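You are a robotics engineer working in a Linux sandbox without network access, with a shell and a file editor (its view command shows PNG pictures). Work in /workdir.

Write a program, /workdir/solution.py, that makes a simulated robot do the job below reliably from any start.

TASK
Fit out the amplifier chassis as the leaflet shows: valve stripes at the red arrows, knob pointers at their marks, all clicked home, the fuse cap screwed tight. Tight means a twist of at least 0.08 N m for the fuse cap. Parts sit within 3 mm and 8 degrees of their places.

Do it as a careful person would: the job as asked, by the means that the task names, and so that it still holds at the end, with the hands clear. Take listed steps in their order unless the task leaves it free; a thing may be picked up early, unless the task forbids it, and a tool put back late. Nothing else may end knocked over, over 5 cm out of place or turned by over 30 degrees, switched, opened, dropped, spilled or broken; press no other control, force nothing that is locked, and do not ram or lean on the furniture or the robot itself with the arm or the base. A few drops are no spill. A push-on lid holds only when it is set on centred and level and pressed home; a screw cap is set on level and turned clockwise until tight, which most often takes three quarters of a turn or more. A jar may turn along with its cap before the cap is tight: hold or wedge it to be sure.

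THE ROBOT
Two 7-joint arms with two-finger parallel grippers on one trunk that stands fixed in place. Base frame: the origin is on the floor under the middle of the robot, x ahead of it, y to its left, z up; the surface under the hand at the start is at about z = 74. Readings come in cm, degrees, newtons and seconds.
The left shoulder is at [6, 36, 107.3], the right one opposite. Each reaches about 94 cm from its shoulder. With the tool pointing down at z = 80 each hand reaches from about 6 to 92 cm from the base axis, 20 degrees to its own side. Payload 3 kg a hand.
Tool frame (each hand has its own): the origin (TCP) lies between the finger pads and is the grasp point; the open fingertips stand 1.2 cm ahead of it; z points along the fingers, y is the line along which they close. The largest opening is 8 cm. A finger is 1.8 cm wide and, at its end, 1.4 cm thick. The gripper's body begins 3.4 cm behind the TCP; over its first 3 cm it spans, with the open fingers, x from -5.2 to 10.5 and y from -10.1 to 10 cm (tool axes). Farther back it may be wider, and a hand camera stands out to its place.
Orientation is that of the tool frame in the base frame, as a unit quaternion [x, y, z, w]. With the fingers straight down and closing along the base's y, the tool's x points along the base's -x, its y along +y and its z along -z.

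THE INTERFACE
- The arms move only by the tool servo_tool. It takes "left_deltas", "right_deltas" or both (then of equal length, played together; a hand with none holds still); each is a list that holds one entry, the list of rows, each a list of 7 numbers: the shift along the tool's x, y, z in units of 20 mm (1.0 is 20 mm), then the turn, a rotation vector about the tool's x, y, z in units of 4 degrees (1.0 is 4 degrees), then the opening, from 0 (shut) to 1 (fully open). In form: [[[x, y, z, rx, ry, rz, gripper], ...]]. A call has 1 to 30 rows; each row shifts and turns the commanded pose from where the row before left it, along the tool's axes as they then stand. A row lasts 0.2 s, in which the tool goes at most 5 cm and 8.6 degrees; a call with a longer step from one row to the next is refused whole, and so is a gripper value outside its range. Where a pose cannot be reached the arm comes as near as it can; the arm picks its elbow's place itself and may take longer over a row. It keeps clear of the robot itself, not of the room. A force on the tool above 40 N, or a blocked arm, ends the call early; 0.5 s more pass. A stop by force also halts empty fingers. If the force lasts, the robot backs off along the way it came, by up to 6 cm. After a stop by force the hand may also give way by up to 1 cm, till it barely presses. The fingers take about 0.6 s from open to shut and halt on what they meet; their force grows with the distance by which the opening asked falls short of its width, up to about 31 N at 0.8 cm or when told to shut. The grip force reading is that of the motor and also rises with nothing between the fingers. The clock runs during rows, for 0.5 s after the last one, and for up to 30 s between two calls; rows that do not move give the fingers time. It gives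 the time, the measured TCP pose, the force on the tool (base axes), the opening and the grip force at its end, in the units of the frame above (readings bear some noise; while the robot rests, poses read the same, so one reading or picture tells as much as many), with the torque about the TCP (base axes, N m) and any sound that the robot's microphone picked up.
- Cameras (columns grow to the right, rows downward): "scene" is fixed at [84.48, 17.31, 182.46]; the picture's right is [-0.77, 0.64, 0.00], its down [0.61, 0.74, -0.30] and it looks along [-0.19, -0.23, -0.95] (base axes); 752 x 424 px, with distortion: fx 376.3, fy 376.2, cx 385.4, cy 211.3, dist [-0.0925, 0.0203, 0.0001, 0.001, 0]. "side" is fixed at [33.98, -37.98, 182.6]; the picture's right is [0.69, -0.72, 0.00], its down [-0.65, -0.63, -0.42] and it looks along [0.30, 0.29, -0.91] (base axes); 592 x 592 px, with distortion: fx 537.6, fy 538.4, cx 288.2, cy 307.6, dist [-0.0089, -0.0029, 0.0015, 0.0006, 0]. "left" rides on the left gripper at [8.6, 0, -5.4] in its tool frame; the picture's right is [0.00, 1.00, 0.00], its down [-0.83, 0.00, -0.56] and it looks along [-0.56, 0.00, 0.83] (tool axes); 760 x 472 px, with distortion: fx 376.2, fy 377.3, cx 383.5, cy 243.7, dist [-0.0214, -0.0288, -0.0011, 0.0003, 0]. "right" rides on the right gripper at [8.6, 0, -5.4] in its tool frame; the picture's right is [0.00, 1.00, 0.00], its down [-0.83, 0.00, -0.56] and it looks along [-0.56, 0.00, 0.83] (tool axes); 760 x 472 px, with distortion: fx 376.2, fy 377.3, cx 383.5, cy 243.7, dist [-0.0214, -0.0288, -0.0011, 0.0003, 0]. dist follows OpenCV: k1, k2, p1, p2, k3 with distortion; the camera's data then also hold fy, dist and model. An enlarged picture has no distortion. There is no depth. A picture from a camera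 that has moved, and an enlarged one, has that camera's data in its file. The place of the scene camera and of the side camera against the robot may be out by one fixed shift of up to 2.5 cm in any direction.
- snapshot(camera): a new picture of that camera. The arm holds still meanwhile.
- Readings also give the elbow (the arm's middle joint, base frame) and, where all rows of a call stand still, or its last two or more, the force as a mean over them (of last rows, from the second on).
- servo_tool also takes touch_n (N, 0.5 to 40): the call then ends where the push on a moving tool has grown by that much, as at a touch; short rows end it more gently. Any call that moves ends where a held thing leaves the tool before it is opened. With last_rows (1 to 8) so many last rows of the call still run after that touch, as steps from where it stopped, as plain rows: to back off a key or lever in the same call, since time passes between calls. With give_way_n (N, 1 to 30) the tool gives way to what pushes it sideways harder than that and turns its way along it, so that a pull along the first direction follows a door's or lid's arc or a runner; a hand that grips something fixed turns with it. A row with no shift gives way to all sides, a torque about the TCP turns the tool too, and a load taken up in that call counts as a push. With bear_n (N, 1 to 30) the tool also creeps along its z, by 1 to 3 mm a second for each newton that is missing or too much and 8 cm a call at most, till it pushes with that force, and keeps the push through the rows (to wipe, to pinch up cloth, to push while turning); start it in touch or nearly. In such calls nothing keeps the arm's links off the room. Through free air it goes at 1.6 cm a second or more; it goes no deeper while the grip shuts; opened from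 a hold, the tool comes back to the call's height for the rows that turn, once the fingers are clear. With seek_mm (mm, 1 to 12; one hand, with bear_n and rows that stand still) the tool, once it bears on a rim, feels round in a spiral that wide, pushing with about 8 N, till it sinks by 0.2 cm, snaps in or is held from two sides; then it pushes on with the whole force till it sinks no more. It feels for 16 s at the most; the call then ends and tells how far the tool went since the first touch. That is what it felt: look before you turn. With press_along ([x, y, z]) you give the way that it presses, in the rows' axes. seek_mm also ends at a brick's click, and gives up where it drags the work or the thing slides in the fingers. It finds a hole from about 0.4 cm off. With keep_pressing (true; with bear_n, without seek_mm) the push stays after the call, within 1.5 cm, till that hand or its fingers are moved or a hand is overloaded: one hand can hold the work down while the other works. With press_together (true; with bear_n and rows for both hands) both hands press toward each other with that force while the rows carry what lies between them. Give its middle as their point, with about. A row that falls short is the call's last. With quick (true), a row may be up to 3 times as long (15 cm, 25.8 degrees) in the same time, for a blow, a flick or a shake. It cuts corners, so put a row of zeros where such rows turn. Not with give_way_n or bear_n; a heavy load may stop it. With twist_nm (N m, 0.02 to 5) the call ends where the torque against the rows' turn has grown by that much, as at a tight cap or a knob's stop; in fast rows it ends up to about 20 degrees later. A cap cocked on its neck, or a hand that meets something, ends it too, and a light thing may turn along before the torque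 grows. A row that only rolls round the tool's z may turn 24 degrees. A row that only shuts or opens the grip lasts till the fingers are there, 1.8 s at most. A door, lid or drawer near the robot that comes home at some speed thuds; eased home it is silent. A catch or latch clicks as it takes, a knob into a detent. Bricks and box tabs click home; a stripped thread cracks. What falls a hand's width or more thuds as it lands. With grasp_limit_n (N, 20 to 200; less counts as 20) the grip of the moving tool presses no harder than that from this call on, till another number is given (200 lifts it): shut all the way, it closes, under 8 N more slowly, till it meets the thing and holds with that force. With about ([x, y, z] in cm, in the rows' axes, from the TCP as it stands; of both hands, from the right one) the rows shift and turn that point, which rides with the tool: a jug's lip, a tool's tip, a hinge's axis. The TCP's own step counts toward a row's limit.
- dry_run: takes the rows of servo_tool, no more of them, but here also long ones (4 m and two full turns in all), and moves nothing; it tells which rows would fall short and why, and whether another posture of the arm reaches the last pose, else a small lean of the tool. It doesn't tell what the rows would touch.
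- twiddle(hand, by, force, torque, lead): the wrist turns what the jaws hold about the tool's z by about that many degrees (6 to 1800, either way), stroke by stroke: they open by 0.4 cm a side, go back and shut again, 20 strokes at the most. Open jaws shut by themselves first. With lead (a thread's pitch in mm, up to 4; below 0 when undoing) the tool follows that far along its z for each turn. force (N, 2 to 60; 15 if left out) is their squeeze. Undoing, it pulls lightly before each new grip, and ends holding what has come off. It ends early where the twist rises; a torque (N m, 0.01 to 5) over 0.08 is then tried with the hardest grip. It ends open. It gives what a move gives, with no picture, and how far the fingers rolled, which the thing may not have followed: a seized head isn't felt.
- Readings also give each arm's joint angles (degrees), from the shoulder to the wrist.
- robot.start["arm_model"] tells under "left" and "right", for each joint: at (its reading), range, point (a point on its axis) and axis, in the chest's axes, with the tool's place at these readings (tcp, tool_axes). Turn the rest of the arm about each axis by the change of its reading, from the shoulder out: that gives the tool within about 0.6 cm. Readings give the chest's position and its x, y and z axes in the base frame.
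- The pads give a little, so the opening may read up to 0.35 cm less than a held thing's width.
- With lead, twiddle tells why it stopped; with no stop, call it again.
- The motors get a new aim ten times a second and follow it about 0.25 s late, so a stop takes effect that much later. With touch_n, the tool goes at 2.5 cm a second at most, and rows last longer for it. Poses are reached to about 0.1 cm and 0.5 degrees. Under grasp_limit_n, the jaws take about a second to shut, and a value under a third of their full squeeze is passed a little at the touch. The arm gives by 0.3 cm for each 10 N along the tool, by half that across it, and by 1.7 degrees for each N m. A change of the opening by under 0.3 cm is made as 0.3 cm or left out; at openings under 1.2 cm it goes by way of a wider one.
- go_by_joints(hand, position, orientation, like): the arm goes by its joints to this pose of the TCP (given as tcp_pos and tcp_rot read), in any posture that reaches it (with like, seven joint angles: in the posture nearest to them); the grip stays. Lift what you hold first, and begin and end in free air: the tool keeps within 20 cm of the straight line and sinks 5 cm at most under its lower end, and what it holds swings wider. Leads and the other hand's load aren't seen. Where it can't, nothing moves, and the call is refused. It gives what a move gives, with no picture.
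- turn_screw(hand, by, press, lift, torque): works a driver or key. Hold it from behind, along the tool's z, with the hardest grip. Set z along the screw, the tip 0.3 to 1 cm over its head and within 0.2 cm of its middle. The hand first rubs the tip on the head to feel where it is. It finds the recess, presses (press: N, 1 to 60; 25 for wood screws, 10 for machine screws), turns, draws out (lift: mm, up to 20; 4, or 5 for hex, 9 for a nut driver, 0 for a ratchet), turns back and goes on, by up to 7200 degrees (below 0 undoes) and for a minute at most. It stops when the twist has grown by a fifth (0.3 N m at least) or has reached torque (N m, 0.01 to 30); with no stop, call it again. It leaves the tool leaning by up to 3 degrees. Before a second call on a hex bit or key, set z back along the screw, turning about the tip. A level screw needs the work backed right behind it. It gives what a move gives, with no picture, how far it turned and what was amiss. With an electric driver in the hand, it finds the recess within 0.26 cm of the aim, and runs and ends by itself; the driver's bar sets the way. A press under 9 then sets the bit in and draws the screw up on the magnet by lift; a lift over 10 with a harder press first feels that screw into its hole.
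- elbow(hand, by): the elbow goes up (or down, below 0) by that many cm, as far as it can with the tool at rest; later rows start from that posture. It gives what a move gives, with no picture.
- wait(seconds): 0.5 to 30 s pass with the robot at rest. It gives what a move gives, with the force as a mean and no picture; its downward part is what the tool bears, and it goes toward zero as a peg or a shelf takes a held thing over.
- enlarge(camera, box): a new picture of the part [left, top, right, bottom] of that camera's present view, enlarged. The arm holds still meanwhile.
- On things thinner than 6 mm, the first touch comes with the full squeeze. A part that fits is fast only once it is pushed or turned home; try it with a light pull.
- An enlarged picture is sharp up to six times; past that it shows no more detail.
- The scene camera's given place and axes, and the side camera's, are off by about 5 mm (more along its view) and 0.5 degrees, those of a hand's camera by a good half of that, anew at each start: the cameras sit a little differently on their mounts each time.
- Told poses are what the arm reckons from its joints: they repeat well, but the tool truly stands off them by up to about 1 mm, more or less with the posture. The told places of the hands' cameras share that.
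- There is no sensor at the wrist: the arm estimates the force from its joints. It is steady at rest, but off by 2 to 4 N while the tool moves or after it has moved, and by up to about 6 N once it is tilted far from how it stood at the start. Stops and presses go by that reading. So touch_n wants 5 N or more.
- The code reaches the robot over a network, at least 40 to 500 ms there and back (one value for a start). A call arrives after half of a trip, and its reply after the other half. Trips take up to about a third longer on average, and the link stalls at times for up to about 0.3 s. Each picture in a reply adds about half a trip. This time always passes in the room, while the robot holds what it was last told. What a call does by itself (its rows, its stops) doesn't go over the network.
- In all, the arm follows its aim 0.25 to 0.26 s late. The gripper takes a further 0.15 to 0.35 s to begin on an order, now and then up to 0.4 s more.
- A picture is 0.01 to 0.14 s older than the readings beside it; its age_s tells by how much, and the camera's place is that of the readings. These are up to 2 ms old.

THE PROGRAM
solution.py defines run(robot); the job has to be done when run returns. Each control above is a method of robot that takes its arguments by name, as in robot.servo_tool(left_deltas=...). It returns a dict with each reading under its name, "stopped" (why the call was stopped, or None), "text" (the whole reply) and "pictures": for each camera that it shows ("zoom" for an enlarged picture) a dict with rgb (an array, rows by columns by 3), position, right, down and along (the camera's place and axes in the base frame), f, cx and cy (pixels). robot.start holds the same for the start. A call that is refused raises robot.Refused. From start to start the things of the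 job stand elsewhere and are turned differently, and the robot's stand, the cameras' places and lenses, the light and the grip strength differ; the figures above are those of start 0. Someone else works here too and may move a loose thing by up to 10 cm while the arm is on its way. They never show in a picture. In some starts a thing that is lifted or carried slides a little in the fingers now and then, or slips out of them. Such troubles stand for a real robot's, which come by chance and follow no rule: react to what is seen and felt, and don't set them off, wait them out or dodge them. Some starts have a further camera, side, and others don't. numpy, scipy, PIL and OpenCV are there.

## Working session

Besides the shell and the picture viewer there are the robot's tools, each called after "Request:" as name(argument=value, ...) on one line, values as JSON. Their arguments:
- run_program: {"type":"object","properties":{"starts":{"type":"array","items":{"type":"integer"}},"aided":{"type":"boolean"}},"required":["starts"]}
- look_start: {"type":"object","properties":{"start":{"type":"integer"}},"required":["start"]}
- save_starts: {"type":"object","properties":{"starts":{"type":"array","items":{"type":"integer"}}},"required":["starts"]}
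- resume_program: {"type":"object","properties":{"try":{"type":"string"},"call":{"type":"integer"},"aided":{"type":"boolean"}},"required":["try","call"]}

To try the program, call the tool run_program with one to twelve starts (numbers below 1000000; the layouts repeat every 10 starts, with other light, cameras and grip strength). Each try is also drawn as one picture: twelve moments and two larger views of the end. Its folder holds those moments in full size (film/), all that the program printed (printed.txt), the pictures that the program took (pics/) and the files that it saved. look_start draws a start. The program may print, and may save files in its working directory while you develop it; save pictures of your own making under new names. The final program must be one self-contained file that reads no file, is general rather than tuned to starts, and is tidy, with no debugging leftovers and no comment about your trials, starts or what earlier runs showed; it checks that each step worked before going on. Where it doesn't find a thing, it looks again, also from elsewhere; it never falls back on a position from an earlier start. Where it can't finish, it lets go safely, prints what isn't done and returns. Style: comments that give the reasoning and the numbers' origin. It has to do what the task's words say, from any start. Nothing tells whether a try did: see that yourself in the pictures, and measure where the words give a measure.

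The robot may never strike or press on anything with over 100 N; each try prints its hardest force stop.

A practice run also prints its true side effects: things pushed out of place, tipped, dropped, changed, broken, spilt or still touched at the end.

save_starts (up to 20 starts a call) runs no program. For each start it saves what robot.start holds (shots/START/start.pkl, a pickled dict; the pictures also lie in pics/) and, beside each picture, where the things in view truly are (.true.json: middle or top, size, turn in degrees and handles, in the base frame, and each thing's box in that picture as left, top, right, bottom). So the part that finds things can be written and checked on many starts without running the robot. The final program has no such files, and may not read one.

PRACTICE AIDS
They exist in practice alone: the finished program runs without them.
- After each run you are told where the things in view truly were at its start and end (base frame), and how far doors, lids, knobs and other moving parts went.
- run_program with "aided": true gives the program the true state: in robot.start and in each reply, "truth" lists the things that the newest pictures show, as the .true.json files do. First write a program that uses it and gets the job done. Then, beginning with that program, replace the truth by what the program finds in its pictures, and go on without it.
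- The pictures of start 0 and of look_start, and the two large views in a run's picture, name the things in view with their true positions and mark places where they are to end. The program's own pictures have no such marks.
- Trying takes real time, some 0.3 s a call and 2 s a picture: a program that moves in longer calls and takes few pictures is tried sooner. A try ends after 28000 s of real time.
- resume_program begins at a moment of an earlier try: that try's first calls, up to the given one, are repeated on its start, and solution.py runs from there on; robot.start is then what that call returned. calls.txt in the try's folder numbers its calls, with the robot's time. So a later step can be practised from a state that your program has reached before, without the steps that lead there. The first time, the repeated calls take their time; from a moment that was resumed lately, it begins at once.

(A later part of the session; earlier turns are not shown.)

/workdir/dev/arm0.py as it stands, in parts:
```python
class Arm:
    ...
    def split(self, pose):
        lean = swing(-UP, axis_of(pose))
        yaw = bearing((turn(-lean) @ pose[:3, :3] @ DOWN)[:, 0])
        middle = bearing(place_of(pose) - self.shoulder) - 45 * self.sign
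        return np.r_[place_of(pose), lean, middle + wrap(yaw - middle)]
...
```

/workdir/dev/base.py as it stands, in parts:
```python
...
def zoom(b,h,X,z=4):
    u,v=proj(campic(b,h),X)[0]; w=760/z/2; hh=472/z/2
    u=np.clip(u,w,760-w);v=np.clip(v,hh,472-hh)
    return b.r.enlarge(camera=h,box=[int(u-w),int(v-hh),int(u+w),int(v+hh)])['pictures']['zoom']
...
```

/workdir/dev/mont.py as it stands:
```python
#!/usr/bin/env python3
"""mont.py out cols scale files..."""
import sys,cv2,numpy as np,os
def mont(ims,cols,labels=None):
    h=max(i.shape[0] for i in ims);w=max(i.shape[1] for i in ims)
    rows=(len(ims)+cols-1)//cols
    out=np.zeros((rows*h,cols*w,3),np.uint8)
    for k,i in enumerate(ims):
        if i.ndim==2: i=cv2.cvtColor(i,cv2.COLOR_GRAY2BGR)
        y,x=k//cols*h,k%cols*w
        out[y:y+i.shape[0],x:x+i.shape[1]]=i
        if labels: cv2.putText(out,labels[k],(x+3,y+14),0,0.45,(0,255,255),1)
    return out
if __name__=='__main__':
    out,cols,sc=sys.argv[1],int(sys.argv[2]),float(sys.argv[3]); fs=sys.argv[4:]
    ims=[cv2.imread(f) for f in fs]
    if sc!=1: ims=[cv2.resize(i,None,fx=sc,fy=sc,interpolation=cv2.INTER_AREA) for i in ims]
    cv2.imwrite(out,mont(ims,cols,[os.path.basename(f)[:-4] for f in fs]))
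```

Request:
run_program(starts=[3], aided=true)

```text
start 3: the program ran to its end; ended at 102 s after 79 calls; force stops 0; side effects: none; picture: runs/013_start3/film.png
truly, at the start (base frame, cm): amplifier chassis middle [76.5, -1.0, 80.1], turned -90.0 degrees; glass fuse middle [76.0, -40.0, 76.4], turned -90.0 degrees; small valve middle [76.0, 36.0, 78.1], turned -90.0 degrees; screening can middle [80.9, -26.2, 76.2], turned -21.0 degrees; small valve middle [76.0, 29.0, 78.1], turned -90.0 degrees; screening can middle [86.5, -31.0, 78.0], turned -90.0 degrees; small valve middle [80.2, 24.5, 75.8], turned 89.0 degrees; screening can middle [86.5, -38.0, 78.0], turned -90.0 degrees; output valve middle [85.0, 29.0, 79.7], turned -65.0 degrees; output valve middle [89.8, 23.1, 76.3], turned -87.0 degrees; rectifier valve middle [85.0, 36.0, 78.9], turned -55.0 degrees; filter capacitor middle [73.3, -23.5, 76.5], turned 49.0 degrees; filter capacitor middle [67.4, -24.1, 76.5], turned -5.0 degrees; red pointer knob middle [68.9, -36.7, 75.7], turned 161.0 degrees; blue pointer knob middle [67.0, 22.0, 75.7], turned -115.0 degrees; green pointer knob middle [65.3, 39.3, 75.7], turned -107.0 degrees
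truly, at the end (base frame, cm): amplifier chassis middle [76.5, -1.0, 80.1], turned -90.0 degrees; glass fuse middle [76.0, -40.0, 76.4], turned -90.0 degrees; small valve middle [76.0, 36.0, 78.1], turned -90.0 degrees; screening can middle [80.9, -26.2, 76.2], turned -21.0 degrees; small valve middle [76.0, 29.0, 78.1], turned -90.0 degrees; screening can middle [86.5, -31.0, 78.0], turned -90.0 degrees; small valve middle [80.2, 24.5, 75.8], turned 89.0 degrees; screening can middle [86.5, -38.0, 78.0], turned -90.0 degrees; output valve middle [85.0, 29.0, 79.7], turned -65.0 degrees; output valve middle [89.8, 23.1, 76.3], turned -87.0 degrees; rectifier valve middle [85.0, 36.0, 78.9], turned -55.0 degrees; filter capacitor middle [73.3, -23.5, 76.5], turned 49.0 degrees; filter capacitor middle [67.4, -24.1, 76.5], turned -5.0 degrees; red pointer knob middle [68.9, -36.7, 75.7], turned 161.0 degrees; blue pointer knob middle [67.0, 22.0, 75.7], turned -115.0 degrees; green pointer knob middle [65.3, 39.3, 75.7], turned -107.0 degrees
[54.8  0.  63.8 -0.1] [14.2, 3.0, 10.2, 108.4, -0.6, 63.4, 0.1] [-0.03  0.05  0.05]
[48.1  1.8 57.2 50.5] [16.7, -1.6, 18.0, 123.1, -1.2, 57.1, 50.2] [ 0.09 -0.04 -0.03]
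[67.6 10.4 66.5 56.2] [12.6, 39.4, 3.7, 67.1, -12.7, 66.7, 57.2] [-0.13  0.01  0.13]
[ 57.    1.7  62.1 -49.7] [-25.2, 14.7, 17.6, 102.6, -3.0, 62.0, -46.7] [-0.09 -0.01  0.04]
[70.1  0.  79.5  0. ] [19.1, 50.2, 9.2, 52.4, -7.3, 80.1, 2.7] [-0.03  0.14  0.03]
[ 41.5   1.9  56.1 -51.3] [6.3, -14.4, -3.5, 137.1, 1.0, 55.9, -50.6] [-0.04  0.01  0.07]
[ 67.6  10.4  66.7 -56.2] [-12.6, 39.8, -4.0, 66.7, 13.5, 66.8, -57.8] [ 0.02  0.07 -0.13]
[42.2  1.9 56.1 51.2] [22.6, -14.5, -28.6, 135.4, -10.2, 56.5, 57.9] [ 0.12  0.13 -0.04]
```

```bash
cd /workdir; python3 dev/mont.py pics/a.png 6 0.36 $(ls runs/013_start3/pics/*zoom.png | sort); ls runs/013_start3
```

```text
calls.txt
film
film.png
meta.pkl
pics
printed.txt
solution.py
```

View /workdir/pics/a.png

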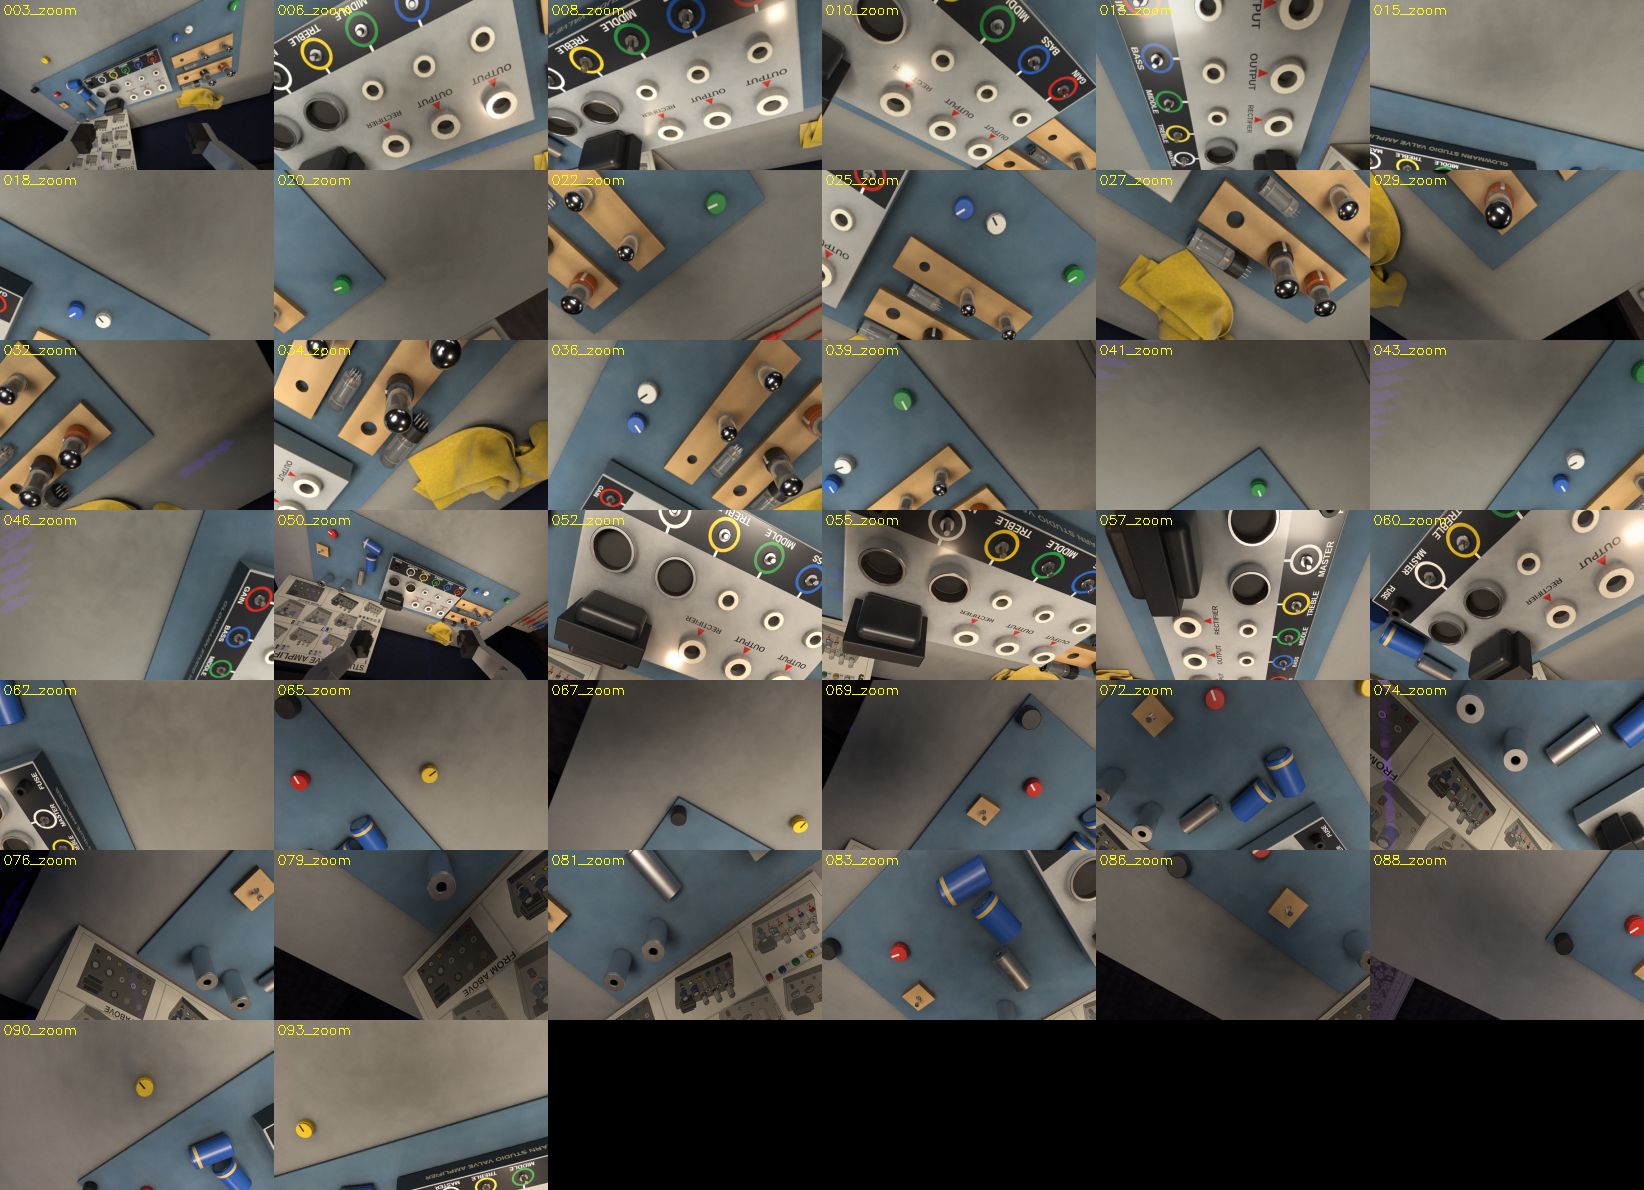

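```bash
cd /workdir; sed -i '$d' dev/collect.py; cat src/10_base.py dev/arm0.py dev/collect.py > solution.py
```

```text
(no output)
```

Request:
run_program(starts=[0,1,2,4,5,6,7,8,9,11,14,17], aided=true)

```text
start 0: the program ran to its end; ended at 103 s after 79 calls; force stops 0; side effects: none; picture: runs/014_start0/film.png
truly, at the start (base frame, cm): amplifier chassis middle [66.5, -1.0, 80.1], turned -90.0 degrees; glass fuse middle [66.0, -40.0, 76.4], turned -90.0 degrees; small valve middle [66.0, 36.0, 78.1], turned -90.0 degrees; screening can middle [71.1, -24.2, 76.2], turned 157.0 degrees; small valve middle [66.0, 29.0, 78.1], turned -90.0 degrees; screening can middle [76.5, -31.0, 78.0], turned -90.0 degrees; small valve middle [70.2, 23.7, 75.8], turned 166.0 degrees; screening can middle [78.9, -23.8, 76.2], turned 80.0 degrees; output valve middle [75.0, 29.0, 79.7], turned -65.0 degrees; output valve middle [79.9, 22.3, 76.3], turned -140.0 degrees; rectifier valve middle [75.0, 36.0, 78.9], turned -55.0 degrees; filter capacitor middle [66.5, -24.5, 77.7], turned -90.0 degrees; filter capacitor middle [40.0, -26.4, 75.8], turned 17.0 degrees; red pointer knob middle [53.6, -35.0, 75.7], turned -40.0 degrees; blue pointer knob middle [51.7, 22.4, 75.7], turned 109.0 degrees; green pointer knob middle [53.7, 38.5, 75.7], turned 49.0 degrees
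truly, at the end (base frame, cm): amplifier chassis middle [66.5, -1.0, 80.1], turned -90.0 degrees; glass fuse middle [66.0, -40.0, 76.4], turned -90.0 degrees; small valve middle [66.0, 36.0, 78.1], turned -90.0 degrees; screening can middle [71.1, -24.2, 76.2], turned 157.0 degrees; small valve middle [66.0, 29.0, 78.1], turned -90.0 degrees; screening can middle [76.5, -31.0, 78.0], turned -90.0 degrees; small valve middle [70.2, 23.7, 75.8], turned 166.0 degrees; screening can middle [78.9, -23.8, 76.2], turned 80.0 degrees; output valve middle [75.0, 29.0, 79.7], turned -65.0 degrees; output valve middle [79.9, 22.3, 76.3], turned -140.0 degrees; rectifier valve middle [75.0, 36.0, 78.9], turned -55.0 degrees; filter capacitor middle [66.5, -24.5, 77.7], turned -90.0 degrees; filter capacitor middle [40.0, -26.4, 75.8], turned 17.0 degrees; red pointer knob middle [53.6, -35.0, 75.7], turned -40.0 degrees; blue pointer knob middle [51.7, 22.4, 75.7], turned 109.0 degrees; green pointer knob middle [53.7, 38.5, 75.7], turned 49.0 degrees

start 1: the program ran to its end; ended at 103 s after 79 calls; force stops 0; side effects: none; picture: runs/014_start1/film.png
truly, at the start (base frame, cm): amplifier chassis middle [66.5, -11.0, 80.1], turned -90.0 degrees; glass fuse middle [66.0, -50.0, 76.4], turned -90.0 degrees; small valve middle [66.0, 26.0, 78.1], turned -90.0 degrees; screening can middle [80.2, -33.0, 76.2], turned 49.0 degrees; small valve middle [66.0, 19.0, 78.1], turned -90.0 degrees; screening can middle [74.3, -39.2, 76.2], turned -29.0 degrees; small valve middle [62.8, 8.8, 76.8], turned 30.0 degrees; screening can middle [76.5, -48.0, 78.0], turned -90.0 degrees; output valve middle [75.0, 19.0, 79.7], turned -65.0 degrees; output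 valve middle [66.7, 13.8, 77.5], turned 85.0 degrees; rectifier valve middle [75.0, 26.0, 78.9], turned -55.0 degrees; filter capacitor middle [52.2, -33.2, 76.5], turned 101.0 degrees; filter capacitor middle [65.3, -37.2, 76.6], turned 27.0 degrees; red pointer knob middle [47.0, -40.4, 74.9], turned 179.0 degrees; blue pointer knob middle [51.6, 12.9, 75.7], turned 89.0 degrees; green pointer knob middle [50.7, 28.6, 75.7], turned -120.0 degrees
truly, at the end (base frame, cm): amplifier chassis middle [66.5, -11.0, 80.1], turned -90.0 degrees; glass fuse middle [66.0, -50.0, 76.4], turned -90.0 degrees; small valve middle [66.0, 26.0, 78.1], turned -90.0 degrees; screening can middle [80.2, -33.0, 76.2], turned 49.0 degrees; small valve middle [66.0, 19.0, 78.1], turned -90.0 degrees; screening can middle [74.3, -39.2, 76.2], turned -29.0 degrees; small valve middle [62.8, 8.8, 76.8], turned 30.0 degrees; screening can middle [76.5, -48.0, 78.0], turned -90.0 degrees; output valve middle [75.0, 19.0, 79.7], turned -65.0 degrees; output valve middle [66.7, 13.8, 77.5], turned 85.0 degrees; rectifier valve middle [75.0, 26.0, 78.9], turned -55.0 degrees; filter capacitor middle [52.2, -33.2, 76.5], turned 101.0 degrees; filter capacitor middle [65.3, -37.2, 76.6], turned 27.0 degrees; red pointer knob middle [47.0, -40.4, 74.9], turned 179.0 degrees; blue pointer knob middle [51.6, 12.9, 75.7], turned 89.0 degrees; green pointer knob middle [50.7, 28.6, 75.7], turned -120.0 degrees

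start 2: the program ran to its end; ended at 111 s after 79 calls; force stops 0; side effects: none; picture: runs/014_start2/film.png
truly, at the start (base frame, cm): amplifier chassis middle [71.5, -1.0, 80.1], turned -90.0 degrees; glass fuse middle [71.0, -40.0, 76.4], turned -90.0 degrees; small valve middle [71.0, 36.0, 78.1], turned -90.0 degrees; screening can middle [75.6, -28.9, 76.2], turned 172.0 degrees; small valve middle [71.0, 29.0, 78.1], turned -90.0 degrees; screening can middle [85.4, -28.3, 76.2], turned 10.0 degrees; small valve middle [62.7, 24.9, 75.8], turned 131.0 degrees; screening can middle [81.5, -38.0, 78.0], turned -90.0 degrees; output valve middle [80.0, 29.0, 79.7], turned -65.0 degrees; output valve middle [71.8, 21.6, 77.5], turned 107.0 degrees; rectifier valve middle [80.0, 36.0, 78.9], turned -55.0 degrees; filter capacitor middle [52.3, -21.1, 75.7], turned 121.0 degrees; filter capacitor middle [66.6, -21.2, 76.6], turned 93.0 degrees; red pointer knob middle [53.3, -33.5, 75.1], turned 96.0 degrees; blue pointer knob middle [56.3, 19.8, 75.7], turned 50.0 degrees; green pointer knob middle [60.7, 33.8, 75.7], turned 27.0 degrees
truly, at the end (base frame, cm): amplifier chassis middle [71.5, -1.0, 80.1], turned -90.0 degrees; glass fuse middle [71.0, -40.0, 76.4], turned -90.0 degrees; small valve middle [71.0, 36.0, 78.1], turned -90.0 degrees; screening can middle [75.6, -28.9, 76.2], turned 172.0 degrees; small valve middle [71.0, 29.0, 78.1], turned -90.0 degrees; screening can middle [85.4, -28.3, 76.2], turned 10.0 degrees; small valve middle [62.7, 24.9, 75.8], turned 131.0 degrees; screening can middle [81.5, -38.0, 78.0], turned -90.0 degrees; output valve middle [80.0, 29.0, 79.7], turned -65.0 degrees; output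 valve middle [71.8, 21.6, 77.5], turned 107.0 degrees; rectifier valve middle [80.0, 36.0, 78.9], turned -55.0 degrees; filter capacitor middle [52.3, -21.1, 75.7], turned 121.0 degrees; filter capacitor middle [66.6, -21.2, 76.6], turned 93.0 degrees; red pointer knob middle [53.3, -33.5, 75.1], turned 96.0 degrees; blue pointer knob middle [56.3, 19.8, 75.7], turned 50.0 degrees; green pointer knob middle [60.7, 33.8, 75.7], turned 27.0 degrees

start 4: the program ran to its end; ended at 116 s after 79 calls; force stops 0; side effects: none; picture: runs/014_start4/film.png
truly, at the start (base frame, cm): amplifier chassis middle [76.5, -11.0, 80.1], turned -90.0 degrees; glass fuse middle [76.0, -50.0, 76.4], turned -90.0 degrees; small valve middle [76.0, 26.0, 78.1], turned -90.0 degrees; screening can middle [87.6, -36.7, 76.2], turned -55.0 degrees; small valve middle [76.0, 19.0, 78.1], turned -90.0 degrees; screening can middle [82.8, -37.3, 76.2], turned -9.0 degrees; small valve middle [76.0, 12.0, 78.1], turned -90.0 degrees; screening can middle [86.5, -48.0, 78.0], turned -90.0 degrees; output valve middle [85.0, 19.0, 79.7], turned -65.0 degrees; output valve middle [85.0, 12.0, 79.7], turned -110.0 degrees; rectifier valve middle [85.0, 26.0, 78.9], turned -55.0 degrees; filter capacitor middle [73.7, -35.6, 76.6], turned 57.0 degrees; filter capacitor middle [76.5, -42.0, 77.7], turned -90.0 degrees; red pointer knob middle [61.1, -44.8, 75.7], turned 143.0 degrees; blue pointer knob middle [53.0, 13.7, 74.9], turned 166.0 degrees; green pointer knob middle [59.5, 26.2, 75.3], turned 151.0 degrees
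truly, at the end (base frame, cm): amplifier chassis middle [76.5, -11.0, 80.1], turned -90.0 degrees; glass fuse middle [76.0, -50.0, 76.4], turned -90.0 degrees; small valve middle [76.0, 26.0, 78.1], turned -90.0 degrees; screening can middle [87.6, -36.7, 76.2], turned -55.0 degrees; small valve middle [76.0, 19.0, 78.1], turned -90.0 degrees; screening can middle [82.8, -37.3, 76.2], turned -9.0 degrees; small valve middle [76.0, 12.0, 78.1], turned -90.0 degrees; screening can middle [86.5, -48.0, 78.0], turned -90.0 degrees; output valve middle [85.0, 19.0, 79.7], turned -65.0 degrees; output valve middle [85.0, 12.0, 79.7], turned -110.0 degrees; rectifier valve middle [85.0, 26.0, 78.9], turned -55.0 degrees; filter capacitor middle [73.7, -35.6, 76.6], turned 57.0 degrees; filter capacitor middle [76.5, -42.0, 77.7], turned -90.0 degrees; red pointer knob middle [61.1, -44.8, 75.7], turned 143.0 degrees; blue pointer knob middle [53.0, 13.7, 74.9], turned 166.0 degrees; green pointer knob middle [59.5, 26.2, 75.3], turned 151.0 degrees

start 5: the program ran to its end; ended at 102 s after 79 calls; force stops 0; side effects: none; picture: runs/014_start5/film.png
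truly, at the start (base frame, cm): amplifier chassis middle [71.5, 9.0, 80.1], turned -90.0 degrees; glass fuse middle [71.0, -30.0, 76.4], turned -90.0 degrees; small valve middle [71.0, 46.0, 78.1], turned -90.0 degrees; screening can middle [81.5, -14.0, 78.0], turned -90.0 degrees; small valve middle [71.0, 39.0, 78.1], turned -90.0 degrees; screening can middle [81.5, -21.0, 78.0], turned -90.0 degrees; small valve middle [70.5, 27.1, 75.8], turned -158.0 degrees; screening can middle [81.5, -28.0, 78.0], turned -90.0 degrees; output valve middle [80.0, 39.0, 79.7], turned -65.0 degrees; output valve middle [85.0, 33.0, 76.3], turned -91.0 degrees; rectifier valve middle [80.0, 46.0, 78.9], turned -55.0 degrees; filter capacitor middle [69.5, -42.7, 75.8], turned 86.0 degrees; filter capacitor middle [70.3, -15.0, 76.5], turned 4.0 degrees; red pointer knob middle [63.0, -24.4, 75.7], turned -154.0 degrees; blue pointer knob middle [59.5, 31.9, 75.7], turned 30.0 degrees; green pointer knob middle [56.9, 51.4, 75.7], turned 76.0 degrees
truly, at the end (base frame, cm): amplifier chassis middle [71.5, 9.0, 80.1], turned -90.0 degrees; glass fuse middle [71.0, -30.0, 76.4], turned -90.0 degrees; small valve middle [71.0, 46.0, 78.1], turned -90.0 degrees; screening can middle [81.5, -14.0, 78.0], turned -90.0 degrees; small valve middle [71.0, 39.0, 78.1], turned -90.0 degrees; screening can middle [81.5, -21.0, 78.0], turned -90.0 degrees; small valve middle [70.5, 27.1, 75.8], turned -158.0 degrees; screening can middle [81.5, -28.0, 78.0], turned -90.0 degrees; output valve middle [80.0, 39.0, 79.7], turned -65.0 degrees; output valve middle [85.0, 33.0, 76.3], turned -91.0 degrees; rectifier valve middle [80.0, 46.0, 78.9], turned -55.0 degrees; filter capacitor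 middle [69.5, -42.7, 75.8], turned 86.0 degrees; filter capacitor middle [70.3, -15.0, 76.5], turned 4.0 degrees; red pointer knob middle [63.0, -24.4, 75.7], turned -154.0 degrees; blue pointer knob middle [59.5, 31.9, 75.7], turned 30.0 degrees; green pointer knob middle [56.9, 51.4, 75.7], turned 76.0 degrees

start 6: the program ran to its end; ended at 129 s after 79 calls; force stops 0; side effects: none; picture: runs/014_start6/film.png
truly, at the start (base frame, cm): amplifier chassis middle [71.5, -11.0, 80.1], turned -90.0 degrees; glass fuse middle [71.0, -50.0, 76.4], turned -90.0 degrees; small valve middle [71.0, 26.0, 78.1], turned -90.0 degrees; screening can middle [83.0, -38.4, 76.2], turned -9.0 degrees; small valve middle [71.0, 19.0, 78.1], turned -90.0 degrees; screening can middle [76.2, -38.7, 76.2], turned 100.0 degrees; small valve middle [71.0, 12.0, 78.1], turned -90.0 degrees; screening can middle [81.5, -48.0, 78.0], turned -90.0 degrees; output valve middle [80.0, 19.0, 79.7], turned -65.0 degrees; output valve middle [75.2, 12.4, 76.3], turned -174.0 degrees; rectifier valve middle [80.0, 26.0, 78.9], turned -55.0 degrees; filter capacitor middle [67.5, -32.4, 76.6], turned 86.0 degrees; filter capacitor middle [69.0, -39.1, 76.6], turned 174.0 degrees; red pointer knob middle [64.7, -42.4, 75.7], turned 127.0 degrees; blue pointer knob middle [57.7, 9.6, 75.7], turned -55.0 degrees; green pointer knob middle [58.4, 23.7, 75.7], turned -120.0 degrees
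truly, at the end (base frame, cm): amplifier chassis middle [71.5, -11.0, 80.1], turned -90.0 degrees; glass fuse middle [71.0, -50.0, 76.4], turned -90.0 degrees; small valve middle [71.0, 26.0, 78.1], turned -90.0 degrees; screening can middle [83.0, -38.4, 76.2], turned -9.0 degrees; small valve middle [71.0, 19.0, 78.1], turned -90.0 degrees; screening can middle [76.2, -38.7, 76.2], turned 100.0 degrees; small valve middle [71.0, 12.0, 78.1], turned -90.0 degrees; screening can middle [81.5, -48.0, 78.0], turned -90.0 degrees; output valve middle [80.0, 19.0, 79.7], turned -65.0 degrees; output valve middle [75.2, 12.4, 76.3], turned -174.0 degrees; rectifier valve middle [80.0, 26.0, 78.9], turned -55.0 degrees; filter capacitor middle [67.5, -32.4, 76.6], turned 86.0 degrees; filter capacitor middle [69.0, -39.1, 76.6], turned 174.0 degrees; red pointer knob middle [64.7, -42.4, 75.7], turned 127.0 degrees; blue pointer knob middle [57.7, 9.6, 75.7], turned -55.0 degrees; green pointer knob middle [58.4, 23.7, 75.7], turned -120.0 degrees

start 7: the program ran to its end; ended at 101 s after 79 calls; force stops 0; side effects: none; picture: runs/014_start7/film.png
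truly, at the start (base frame, cm): amplifier chassis middle [71.5, -11.0, 80.1], turned -90.0 degrees; glass fuse middle [71.0, -50.0, 76.4], turned -90.0 degrees; small valve middle [71.0, 26.0, 78.1], turned -90.0 degrees; screening can middle [81.5, -34.0, 78.0], turned -90.0 degrees; small valve middle [71.0, 19.0, 78.1], turned -90.0 degrees; screening can middle [81.5, -41.0, 78.0], turned -90.0 degrees; small valve middle [71.0, 12.0, 78.1], turned -90.0 degrees; screening can middle [76.0, -35.3, 76.2], turned 30.0 degrees; output valve middle [80.0, 19.0, 79.7], turned -65.0 degrees; output valve middle [80.0, 12.0, 79.7], turned -110.0 degrees; rectifier valve middle [80.0, 26.0, 78.9], turned -55.0 degrees; filter capacitor middle [53.3, -36.4, 76.2], turned -136.0 degrees; filter capacitor middle [69.9, -44.4, 76.6], turned 90.0 degrees; red pointer knob middle [61.6, -43.8, 75.7], turned 175.0 degrees; blue pointer knob middle [59.6, 14.6, 75.7], turned -13.0 degrees; green pointer knob middle [60.0, 28.2, 75.7], turned -174.0 degrees
truly, at the end (base frame, cm): amplifier chassis middle [71.5, -11.0, 80.1], turned -90.0 degrees; glass fuse middle [71.0, -50.0, 76.4], turned -90.0 degrees; small valve middle [71.0, 26.0, 78.1], turned -90.0 degrees; screening can middle [81.5, -34.0, 78.0], turned -90.0 degrees; small valve middle [71.0, 19.0, 78.1], turned -90.0 degrees; screening can middle [81.5, -41.0, 78.0], turned -90.0 degrees; small valve middle [71.0, 12.0, 78.1], turned -90.0 degrees; screening can middle [76.0, -35.3, 76.2], turned 30.0 degrees; output valve middle [80.0, 19.0, 79.7], turned -65.0 degrees; output valve middle [80.0, 12.0, 79.7], turned -110.0 degrees; rectifier valve middle [80.0, 26.0, 78.9], turned -55.0 degrees; filter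 capacitor middle [53.3, -36.4, 76.2], turned -136.0 degrees; filter capacitor middle [69.9, -44.4, 76.6], turned 90.0 degrees; red pointer knob middle [61.6, -43.8, 75.7], turned 175.0 degrees; blue pointer knob middle [59.6, 14.6, 75.7], turned -13.0 degrees; green pointer knob middle [60.0, 28.2, 75.7], turned -174.0 degrees

start 8: the program ran to its end; ended at 131 s after 79 calls; force stops 0; side effects: none; picture: runs/014_start8/film.png
truly, at the start (base frame, cm): amplifier chassis middle [71.5, -6.0, 80.1], turned -90.0 degrees; glass fuse middle [71.0, -45.0, 76.4], turned -90.0 degrees; small valve middle [71.0, 31.0, 78.1], turned -90.0 degrees; screening can middle [83.1, -29.0, 76.2], turned -179.0 degrees; small valve middle [71.0, 24.0, 78.1], turned -90.0 degrees; screening can middle [76.9, -31.5, 76.2], turned 39.0 degrees; small valve middle [71.2, 11.7, 75.8], turned -107.0 degrees; screening can middle [81.5, -43.0, 78.0], turned -90.0 degrees; output valve middle [80.0, 24.0, 79.7], turned -65.0 degrees; output valve middle [80.0, 17.0, 79.7], turned -110.0 degrees; rectifier valve middle [80.0, 31.0, 78.9], turned -55.0 degrees; filter capacitor middle [71.8, -25.6, 76.6], turned 3.0 degrees; filter capacitor middle [65.6, -30.3, 76.6], turned 12.0 degrees; red pointer knob middle [64.3, -40.1, 75.7], turned 166.0 degrees; blue pointer knob middle [60.3, 15.7, 75.7], turned 28.0 degrees; green pointer knob middle [51.1, 31.8, 74.9], turned -2.0 degrees
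truly, at the end (base frame, cm): amplifier chassis middle [71.5, -6.0, 80.1], turned -90.0 degrees; glass fuse middle [71.0, -45.0, 76.4], turned -90.0 degrees; small valve middle [71.0, 31.0, 78.1], turned -90.0 degrees; screening can middle [83.1, -29.0, 76.2], turned -179.0 degrees; small valve middle [71.0, 24.0, 78.1], turned -90.0 degrees; screening can middle [76.9, -31.5, 76.2], turned 39.0 degrees; small valve middle [71.2, 11.7, 75.8], turned -107.0 degrees; screening can middle [81.5, -43.0, 78.0], turned -90.0 degrees; output valve middle [80.0, 24.0, 79.7], turned -65.0 degrees; output valve middle [80.0, 17.0, 79.7], turned -110.0 degrees; rectifier valve middle [80.0, 31.0, 78.9], turned -55.0 degrees; filter capacitor middle [71.8, -25.6, 76.6], turned 3.0 degrees; filter capacitor middle [65.6, -30.3, 76.6], turned 12.0 degrees; red pointer knob middle [64.3, -40.1, 75.7], turned 166.0 degrees; blue pointer knob middle [60.3, 15.7, 75.7], turned 28.0 degrees; green pointer knob middle [51.1, 31.8, 74.9], turned -2.0 degrees

start 9: the program ran to its end; ended at 108 s after 79 calls; force stops 0; side effects: none; picture: runs/014_start9/film.png
truly, at the start (base frame, cm): amplifier chassis middle [71.5, -11.0, 80.1], turned -90.0 degrees; glass fuse middle [71.0, -50.0, 76.4], turned -90.0 degrees; small valve middle [71.0, 26.0, 78.1], turned -90.0 degrees; screening can middle [81.5, -34.0, 78.0], turned -90.0 degrees; small valve middle [71.0, 19.0, 78.1], turned -90.0 degrees; screening can middle [76.7, -38.3, 76.2], turned 93.0 degrees; small valve middle [75.3, 12.1, 75.8], turned 99.0 degrees; screening can middle [81.5, -48.0, 78.0], turned -90.0 degrees; output valve middle [80.0, 19.0, 79.7], turned -65.0 degrees; output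 valve middle [80.0, 12.0, 79.7], turned -110.0 degrees; rectifier valve middle [80.0, 26.0, 78.9], turned -55.0 degrees; filter capacitor middle [44.6, -33.3, 75.8], turned -23.0 degrees; filter capacitor middle [71.0, -45.8, 76.5], turned 18.0 degrees; red pointer knob middle [61.2, -44.6, 75.7], turned -114.0 degrees; blue pointer knob middle [53.6, 12.2, 74.9], turned -83.0 degrees; green pointer knob middle [59.0, 27.1, 75.7], turned 36.0 degrees
truly, at the end (base frame, cm): amplifier chassis middle [71.5, -11.0, 80.1], turned -90.0 degrees; glass fuse middle [71.0, -50.0, 76.4], turned -90.0 degrees; small valve middle [71.0, 26.0, 78.1], turned -90.0 degrees; screening can middle [81.5, -34.0, 78.0], turned -90.0 degrees; small valve middle [71.0, 19.0, 78.1], turned -90.0 degrees; screening can middle [76.7, -38.3, 76.2], turned 93.0 degrees; small valve middle [75.3, 12.1, 75.8], turned 99.0 degrees; screening can middle [81.5, -48.0, 78.0], turned -90.0 degrees; output valve middle [80.0, 19.0, 79.7], turned -65.0 degrees; output valve middle [80.0, 12.0, 79.7], turned -110.0 degrees; rectifier valve middle [80.0, 26.0, 78.9], turned -55.0 degrees; filter capacitor middle [44.6, -33.3, 75.8], turned -23.0 degrees; filter capacitor middle [71.0, -45.8, 76.5], turned 18.0 degrees; red pointer knob middle [61.2, -44.6, 75.7], turned -114.0 degrees; blue pointer knob middle [53.6, 12.2, 74.9], turned -83.0 degrees; green pointer knob middle [59.0, 27.1, 75.7], turned 36.0 degrees

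start 11: the program ran to its end; ended at 95 s after 79 calls; force stops 0; side effects: none; picture: runs/014_start11/film.png
truly, at the start (base frame, cm): amplifier chassis middle [66.5, -11.0, 80.1], turned -90.0 degrees; glass fuse middle [66.0, -50.0, 76.4], turned -90.0 degrees; small valve middle [66.0, 26.0, 78.1], turned -90.0 degrees; screening can middle [80.2, -33.0, 76.2], turned 49.0 degrees; small valve middle [66.0, 19.0, 78.1], turned -90.0 degrees; screening can middle [74.3, -39.2, 76.2], turned -29.0 degrees; small valve middle [62.8, 8.8, 76.8], turned 30.0 degrees; screening can middle [76.5, -48.0, 78.0], turned -90.0 degrees; output valve middle [75.0, 19.0, 79.7], turned -65.0 degrees; output valve middle [66.7, 13.8, 77.5], turned 85.0 degrees; rectifier valve middle [75.0, 26.0, 78.9], turned -55.0 degrees; filter capacitor middle [52.2, -33.2, 76.5], turned 101.0 degrees; filter capacitor middle [65.3, -37.2, 76.6], turned 27.0 degrees; red pointer knob middle [47.0, -40.4, 74.9], turned 179.0 degrees; blue pointer knob middle [51.6, 12.9, 75.7], turned 89.0 degrees; green pointer knob middle [50.7, 28.6, 75.7], turned -121.0 degrees
truly, at the end (base frame, cm): amplifier chassis middle [66.5, -11.0, 80.1], turned -90.0 degrees; glass fuse middle [66.0, -50.0, 76.4], turned -90.0 degrees; small valve middle [66.0, 26.0, 78.1], turned -90.0 degrees; screening can middle [80.2, -33.0, 76.2], turned 49.0 degrees; small valve middle [66.0, 19.0, 78.1], turned -90.0 degrees; screening can middle [74.3, -39.2, 76.2], turned -29.0 degrees; small valve middle [62.8, 8.8, 76.8], turned 30.0 degrees; screening can middle [76.5, -48.0, 78.0], turned -90.0 degrees; output valve middle [75.0, 19.0, 79.7], turned -65.0 degrees; output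 valve middle [66.7, 13.8, 77.5], turned 85.0 degrees; rectifier valve middle [75.0, 26.0, 78.9], turned -55.0 degrees; filter capacitor middle [52.2, -33.2, 76.5], turned 101.0 degrees; filter capacitor middle [65.3, -37.2, 76.6], turned 27.0 degrees; red pointer knob middle [47.0, -40.4, 74.9], turned 179.0 degrees; blue pointer knob middle [51.6, 12.9, 75.7], turned 89.0 degrees; green pointer knob middle [50.7, 28.6, 75.7], turned -121.0 degrees

start 14: the program ran to its end; ended at 100 s after 79 calls; force stops 0; side effects: none; picture: runs/014_start14/film.png
truly, at the start (base frame, cm): amplifier chassis middle [76.5, -11.0, 80.1], turned -90.0 degrees; glass fuse middle [76.0, -50.0, 76.4], turned -90.0 degrees; small valve middle [76.0, 26.0, 78.1], turned -90.0 degrees; screening can middle [87.6, -36.7, 76.2], turned -55.0 degrees; small valve middle [76.0, 19.0, 78.1], turned -90.0 degrees; screening can middle [82.8, -37.3, 76.2], turned -9.0 degrees; small valve middle [76.0, 12.0, 78.1], turned -90.0 degrees; screening can middle [86.5, -48.0, 78.0], turned -90.0 degrees; output valve middle [85.0, 19.0, 79.7], turned -65.0 degrees; output valve middle [85.0, 12.0, 79.7], turned -110.0 degrees; rectifier valve middle [85.0, 26.0, 78.9], turned -55.0 degrees; filter capacitor middle [73.7, -35.6, 76.6], turned 57.0 degrees; filter capacitor middle [76.5, -42.0, 77.7], turned -90.0 degrees; red pointer knob middle [61.1, -44.8, 75.7], turned 143.0 degrees; blue pointer knob middle [53.0, 13.7, 74.9], turned 166.0 degrees; green pointer knob middle [59.5, 26.2, 75.3], turned 151.0 degrees
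truly, at the end (base frame, cm): amplifier chassis middle [76.5, -11.0, 80.1], turned -90.0 degrees; glass fuse middle [76.0, -50.0, 76.4], turned -90.0 degrees; small valve middle [76.0, 26.0, 78.1], turned -90.0 degrees; screening can middle [87.6, -36.7, 76.2], turned -55.0 degrees; small valve middle [76.0, 19.0, 78.1], turned -90.0 degrees; screening can middle [82.8, -37.3, 76.2], turned -9.0 degrees; small valve middle [76.0, 12.0, 78.1], turned -90.0 degrees; screening can middle [86.5, -48.0, 78.0], turned -90.0 degrees; output valve middle [85.0, 19.0, 79.7], turned -65.0 degrees; output valve middle [85.0, 12.0, 79.7], turned -110.0 degrees; rectifier valve middle [85.0, 26.0, 78.9], turned -55.0 degrees; filter capacitor middle [73.7, -35.6, 76.6], turned 57.0 degrees; filter capacitor middle [76.5, -42.0, 77.7], turned -90.0 degrees; red pointer knob middle [61.1, -44.8, 75.7], turned 143.0 degrees; blue pointer knob middle [53.0, 13.7, 74.9], turned 166.0 degrees; green pointer knob middle [59.5, 26.2, 75.3], turned 151.0 degrees

start 17: the program ran to its end; ended at 101 s after 79 calls; force stops 0; side effects: none; picture: runs/014_start17/film.png
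truly, at the start (base frame, cm): amplifier chassis middle [71.5, -11.0, 80.1], turned -90.0 degrees; glass fuse middle [71.0, -50.0, 76.4], turned -90.0 degrees; small valve middle [71.0, 26.0, 78.1], turned -90.0 degrees; screening can middle [81.5, -34.0, 78.0], turned -90.0 degrees; small valve middle [71.0, 19.0, 78.1], turned -90.0 degrees; screening can middle [81.5, -41.0, 78.0], turned -90.0 degrees; small valve middle [71.0, 12.0, 78.1], turned -90.0 degrees; screening can middle [76.0, -35.3, 76.2], turned 30.0 degrees; output valve middle [80.0, 19.0, 79.7], turned -65.0 degrees; output valve middle [80.0, 12.0, 79.7], turned -110.0 degrees; rectifier valve middle [80.0, 26.0, 78.9], turned -55.0 degrees; filter capacitor middle [53.3, -36.5, 76.2], turned -136.0 degrees; filter capacitor middle [69.9, -44.4, 76.6], turned 90.0 degrees; red pointer knob middle [61.6, -43.8, 75.7], turned 175.0 degrees; blue pointer knob middle [59.6, 14.6, 75.7], turned -13.0 degrees; green pointer knob middle [60.0, 28.2, 75.7], turned -174.0 degrees
truly, at the end (base frame, cm): amplifier chassis middle [71.5, -11.0, 80.1], turned -90.0 degrees; small valve middle [71.0, 26.0, 78.1], turned -90.0 degrees; screening can middle [81.5, -34.0, 78.0], turned -90.0 degrees; small valve middle [71.0, 19.0, 78.1], turned -90.0 degrees; screening can middle [81.5, -41.0, 78.0], turned -90.0 degrees; small valve middle [71.0, 12.0, 78.1], turned -90.0 degrees; screening can middle [76.0, -35.3, 76.2], turned 30.0 degrees; output valve middle [80.0, 19.0, 79.7], turned -65.0 degrees; output valve middle [80.0, 12.0, 79.7], turned -110.0 degrees; rectifier valve middle [80.0, 26.0, 78.9], turned -55.0 degrees; filter capacitor middle [53.3, -36.5, 76.2], turned -136.0 degrees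; filter capacitor middle [69.9, -44.4, 76.6], turned 90.0 degrees; red pointer knob middle [61.6, -43.8, 75.7], turned 175.0 degrees; blue pointer knob middle [59.6, 14.6, 75.7], turned -13.0 degrees; green pointer knob middle [60.0, 28.2, 75.7], turned -174.0 degrees; yellow pointer knob middle [65.1, -30.8, 75.7], turned 146.0 degrees
```

```bash
ls /workdir/runs
```

```text
002_start2
003_start2
004_start2
005_start2
006_start2
007_start7
008_start0
009_start2
010_start2
011_start2
012_start2
013_start3
014_start0
014_start1
014_start11
014_start14
014_start17
014_start2
014_start4
014_start5
014_start6
014_start7
014_start8
014_start9
```

```bash
cd /workdir; cat > dev/data.py <<'E'
import pickle,glob,json,cv2,numpy as np
RUNS={int(d.split('start')[1]):d for d in sorted(glob.glob('/workdir/runs/01[34]_start*'))}
def load(s):
    d=RUNS[s]; M=pickle.load(open(d+'/meta.pkl','rb')); fs=sorted(glob.glob(d+'/pics/*zoom.png'))
    assert len(fs)==len(M['meta'])
    for m,f in zip(M['meta'],fs):
        j=json.load(open(f[:-4]+'.json')); j['rgb']=cv2.imread(f)[:,:,::-1].copy(); m['pic']=j; m['file']=f
    T={}
    for t in M['truth']+[t for m in M['meta'] for t in (m['truth'] or [])]: T.setdefault((t['name'],round(t['centre'][0]/2),round(t['centre'][1]/2)),t)
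    return M['meta'],list(T.values())
E
python3 - <<'E'
import sys; sys.path.insert(0,'/workdir/dev')
from data import *
for s in range(10):
    M,T=load(s)
    if s==0: print([len(m['truth']) if m['truth'] is not None else None for m in M])
    print(s,len(T),[(t['name'],t['centre'],t['tilt'],t['size']) for t in T if any(k in t['name'] for k in('yellow','white','cap ','fuse cap','cream','rack','leaf','cloth','mat'))])
E
```

```text
[16, 16, 16, 16, 16, 16, 16, 16, 16, 16, 16, 16, 16, 16, 16, 16, 16, 16, 16, 16, 16, 16, 16, 16, 16, 16, 16, 16, 16, 16, 16, 16, 16, 16, 16, 16, 16, 16]
0 16 []
1 16 []
2 16 []
3 16 []
4 16 []
5 16 []
6 16 []
7 16 []
8 16 []
9 16 []
```

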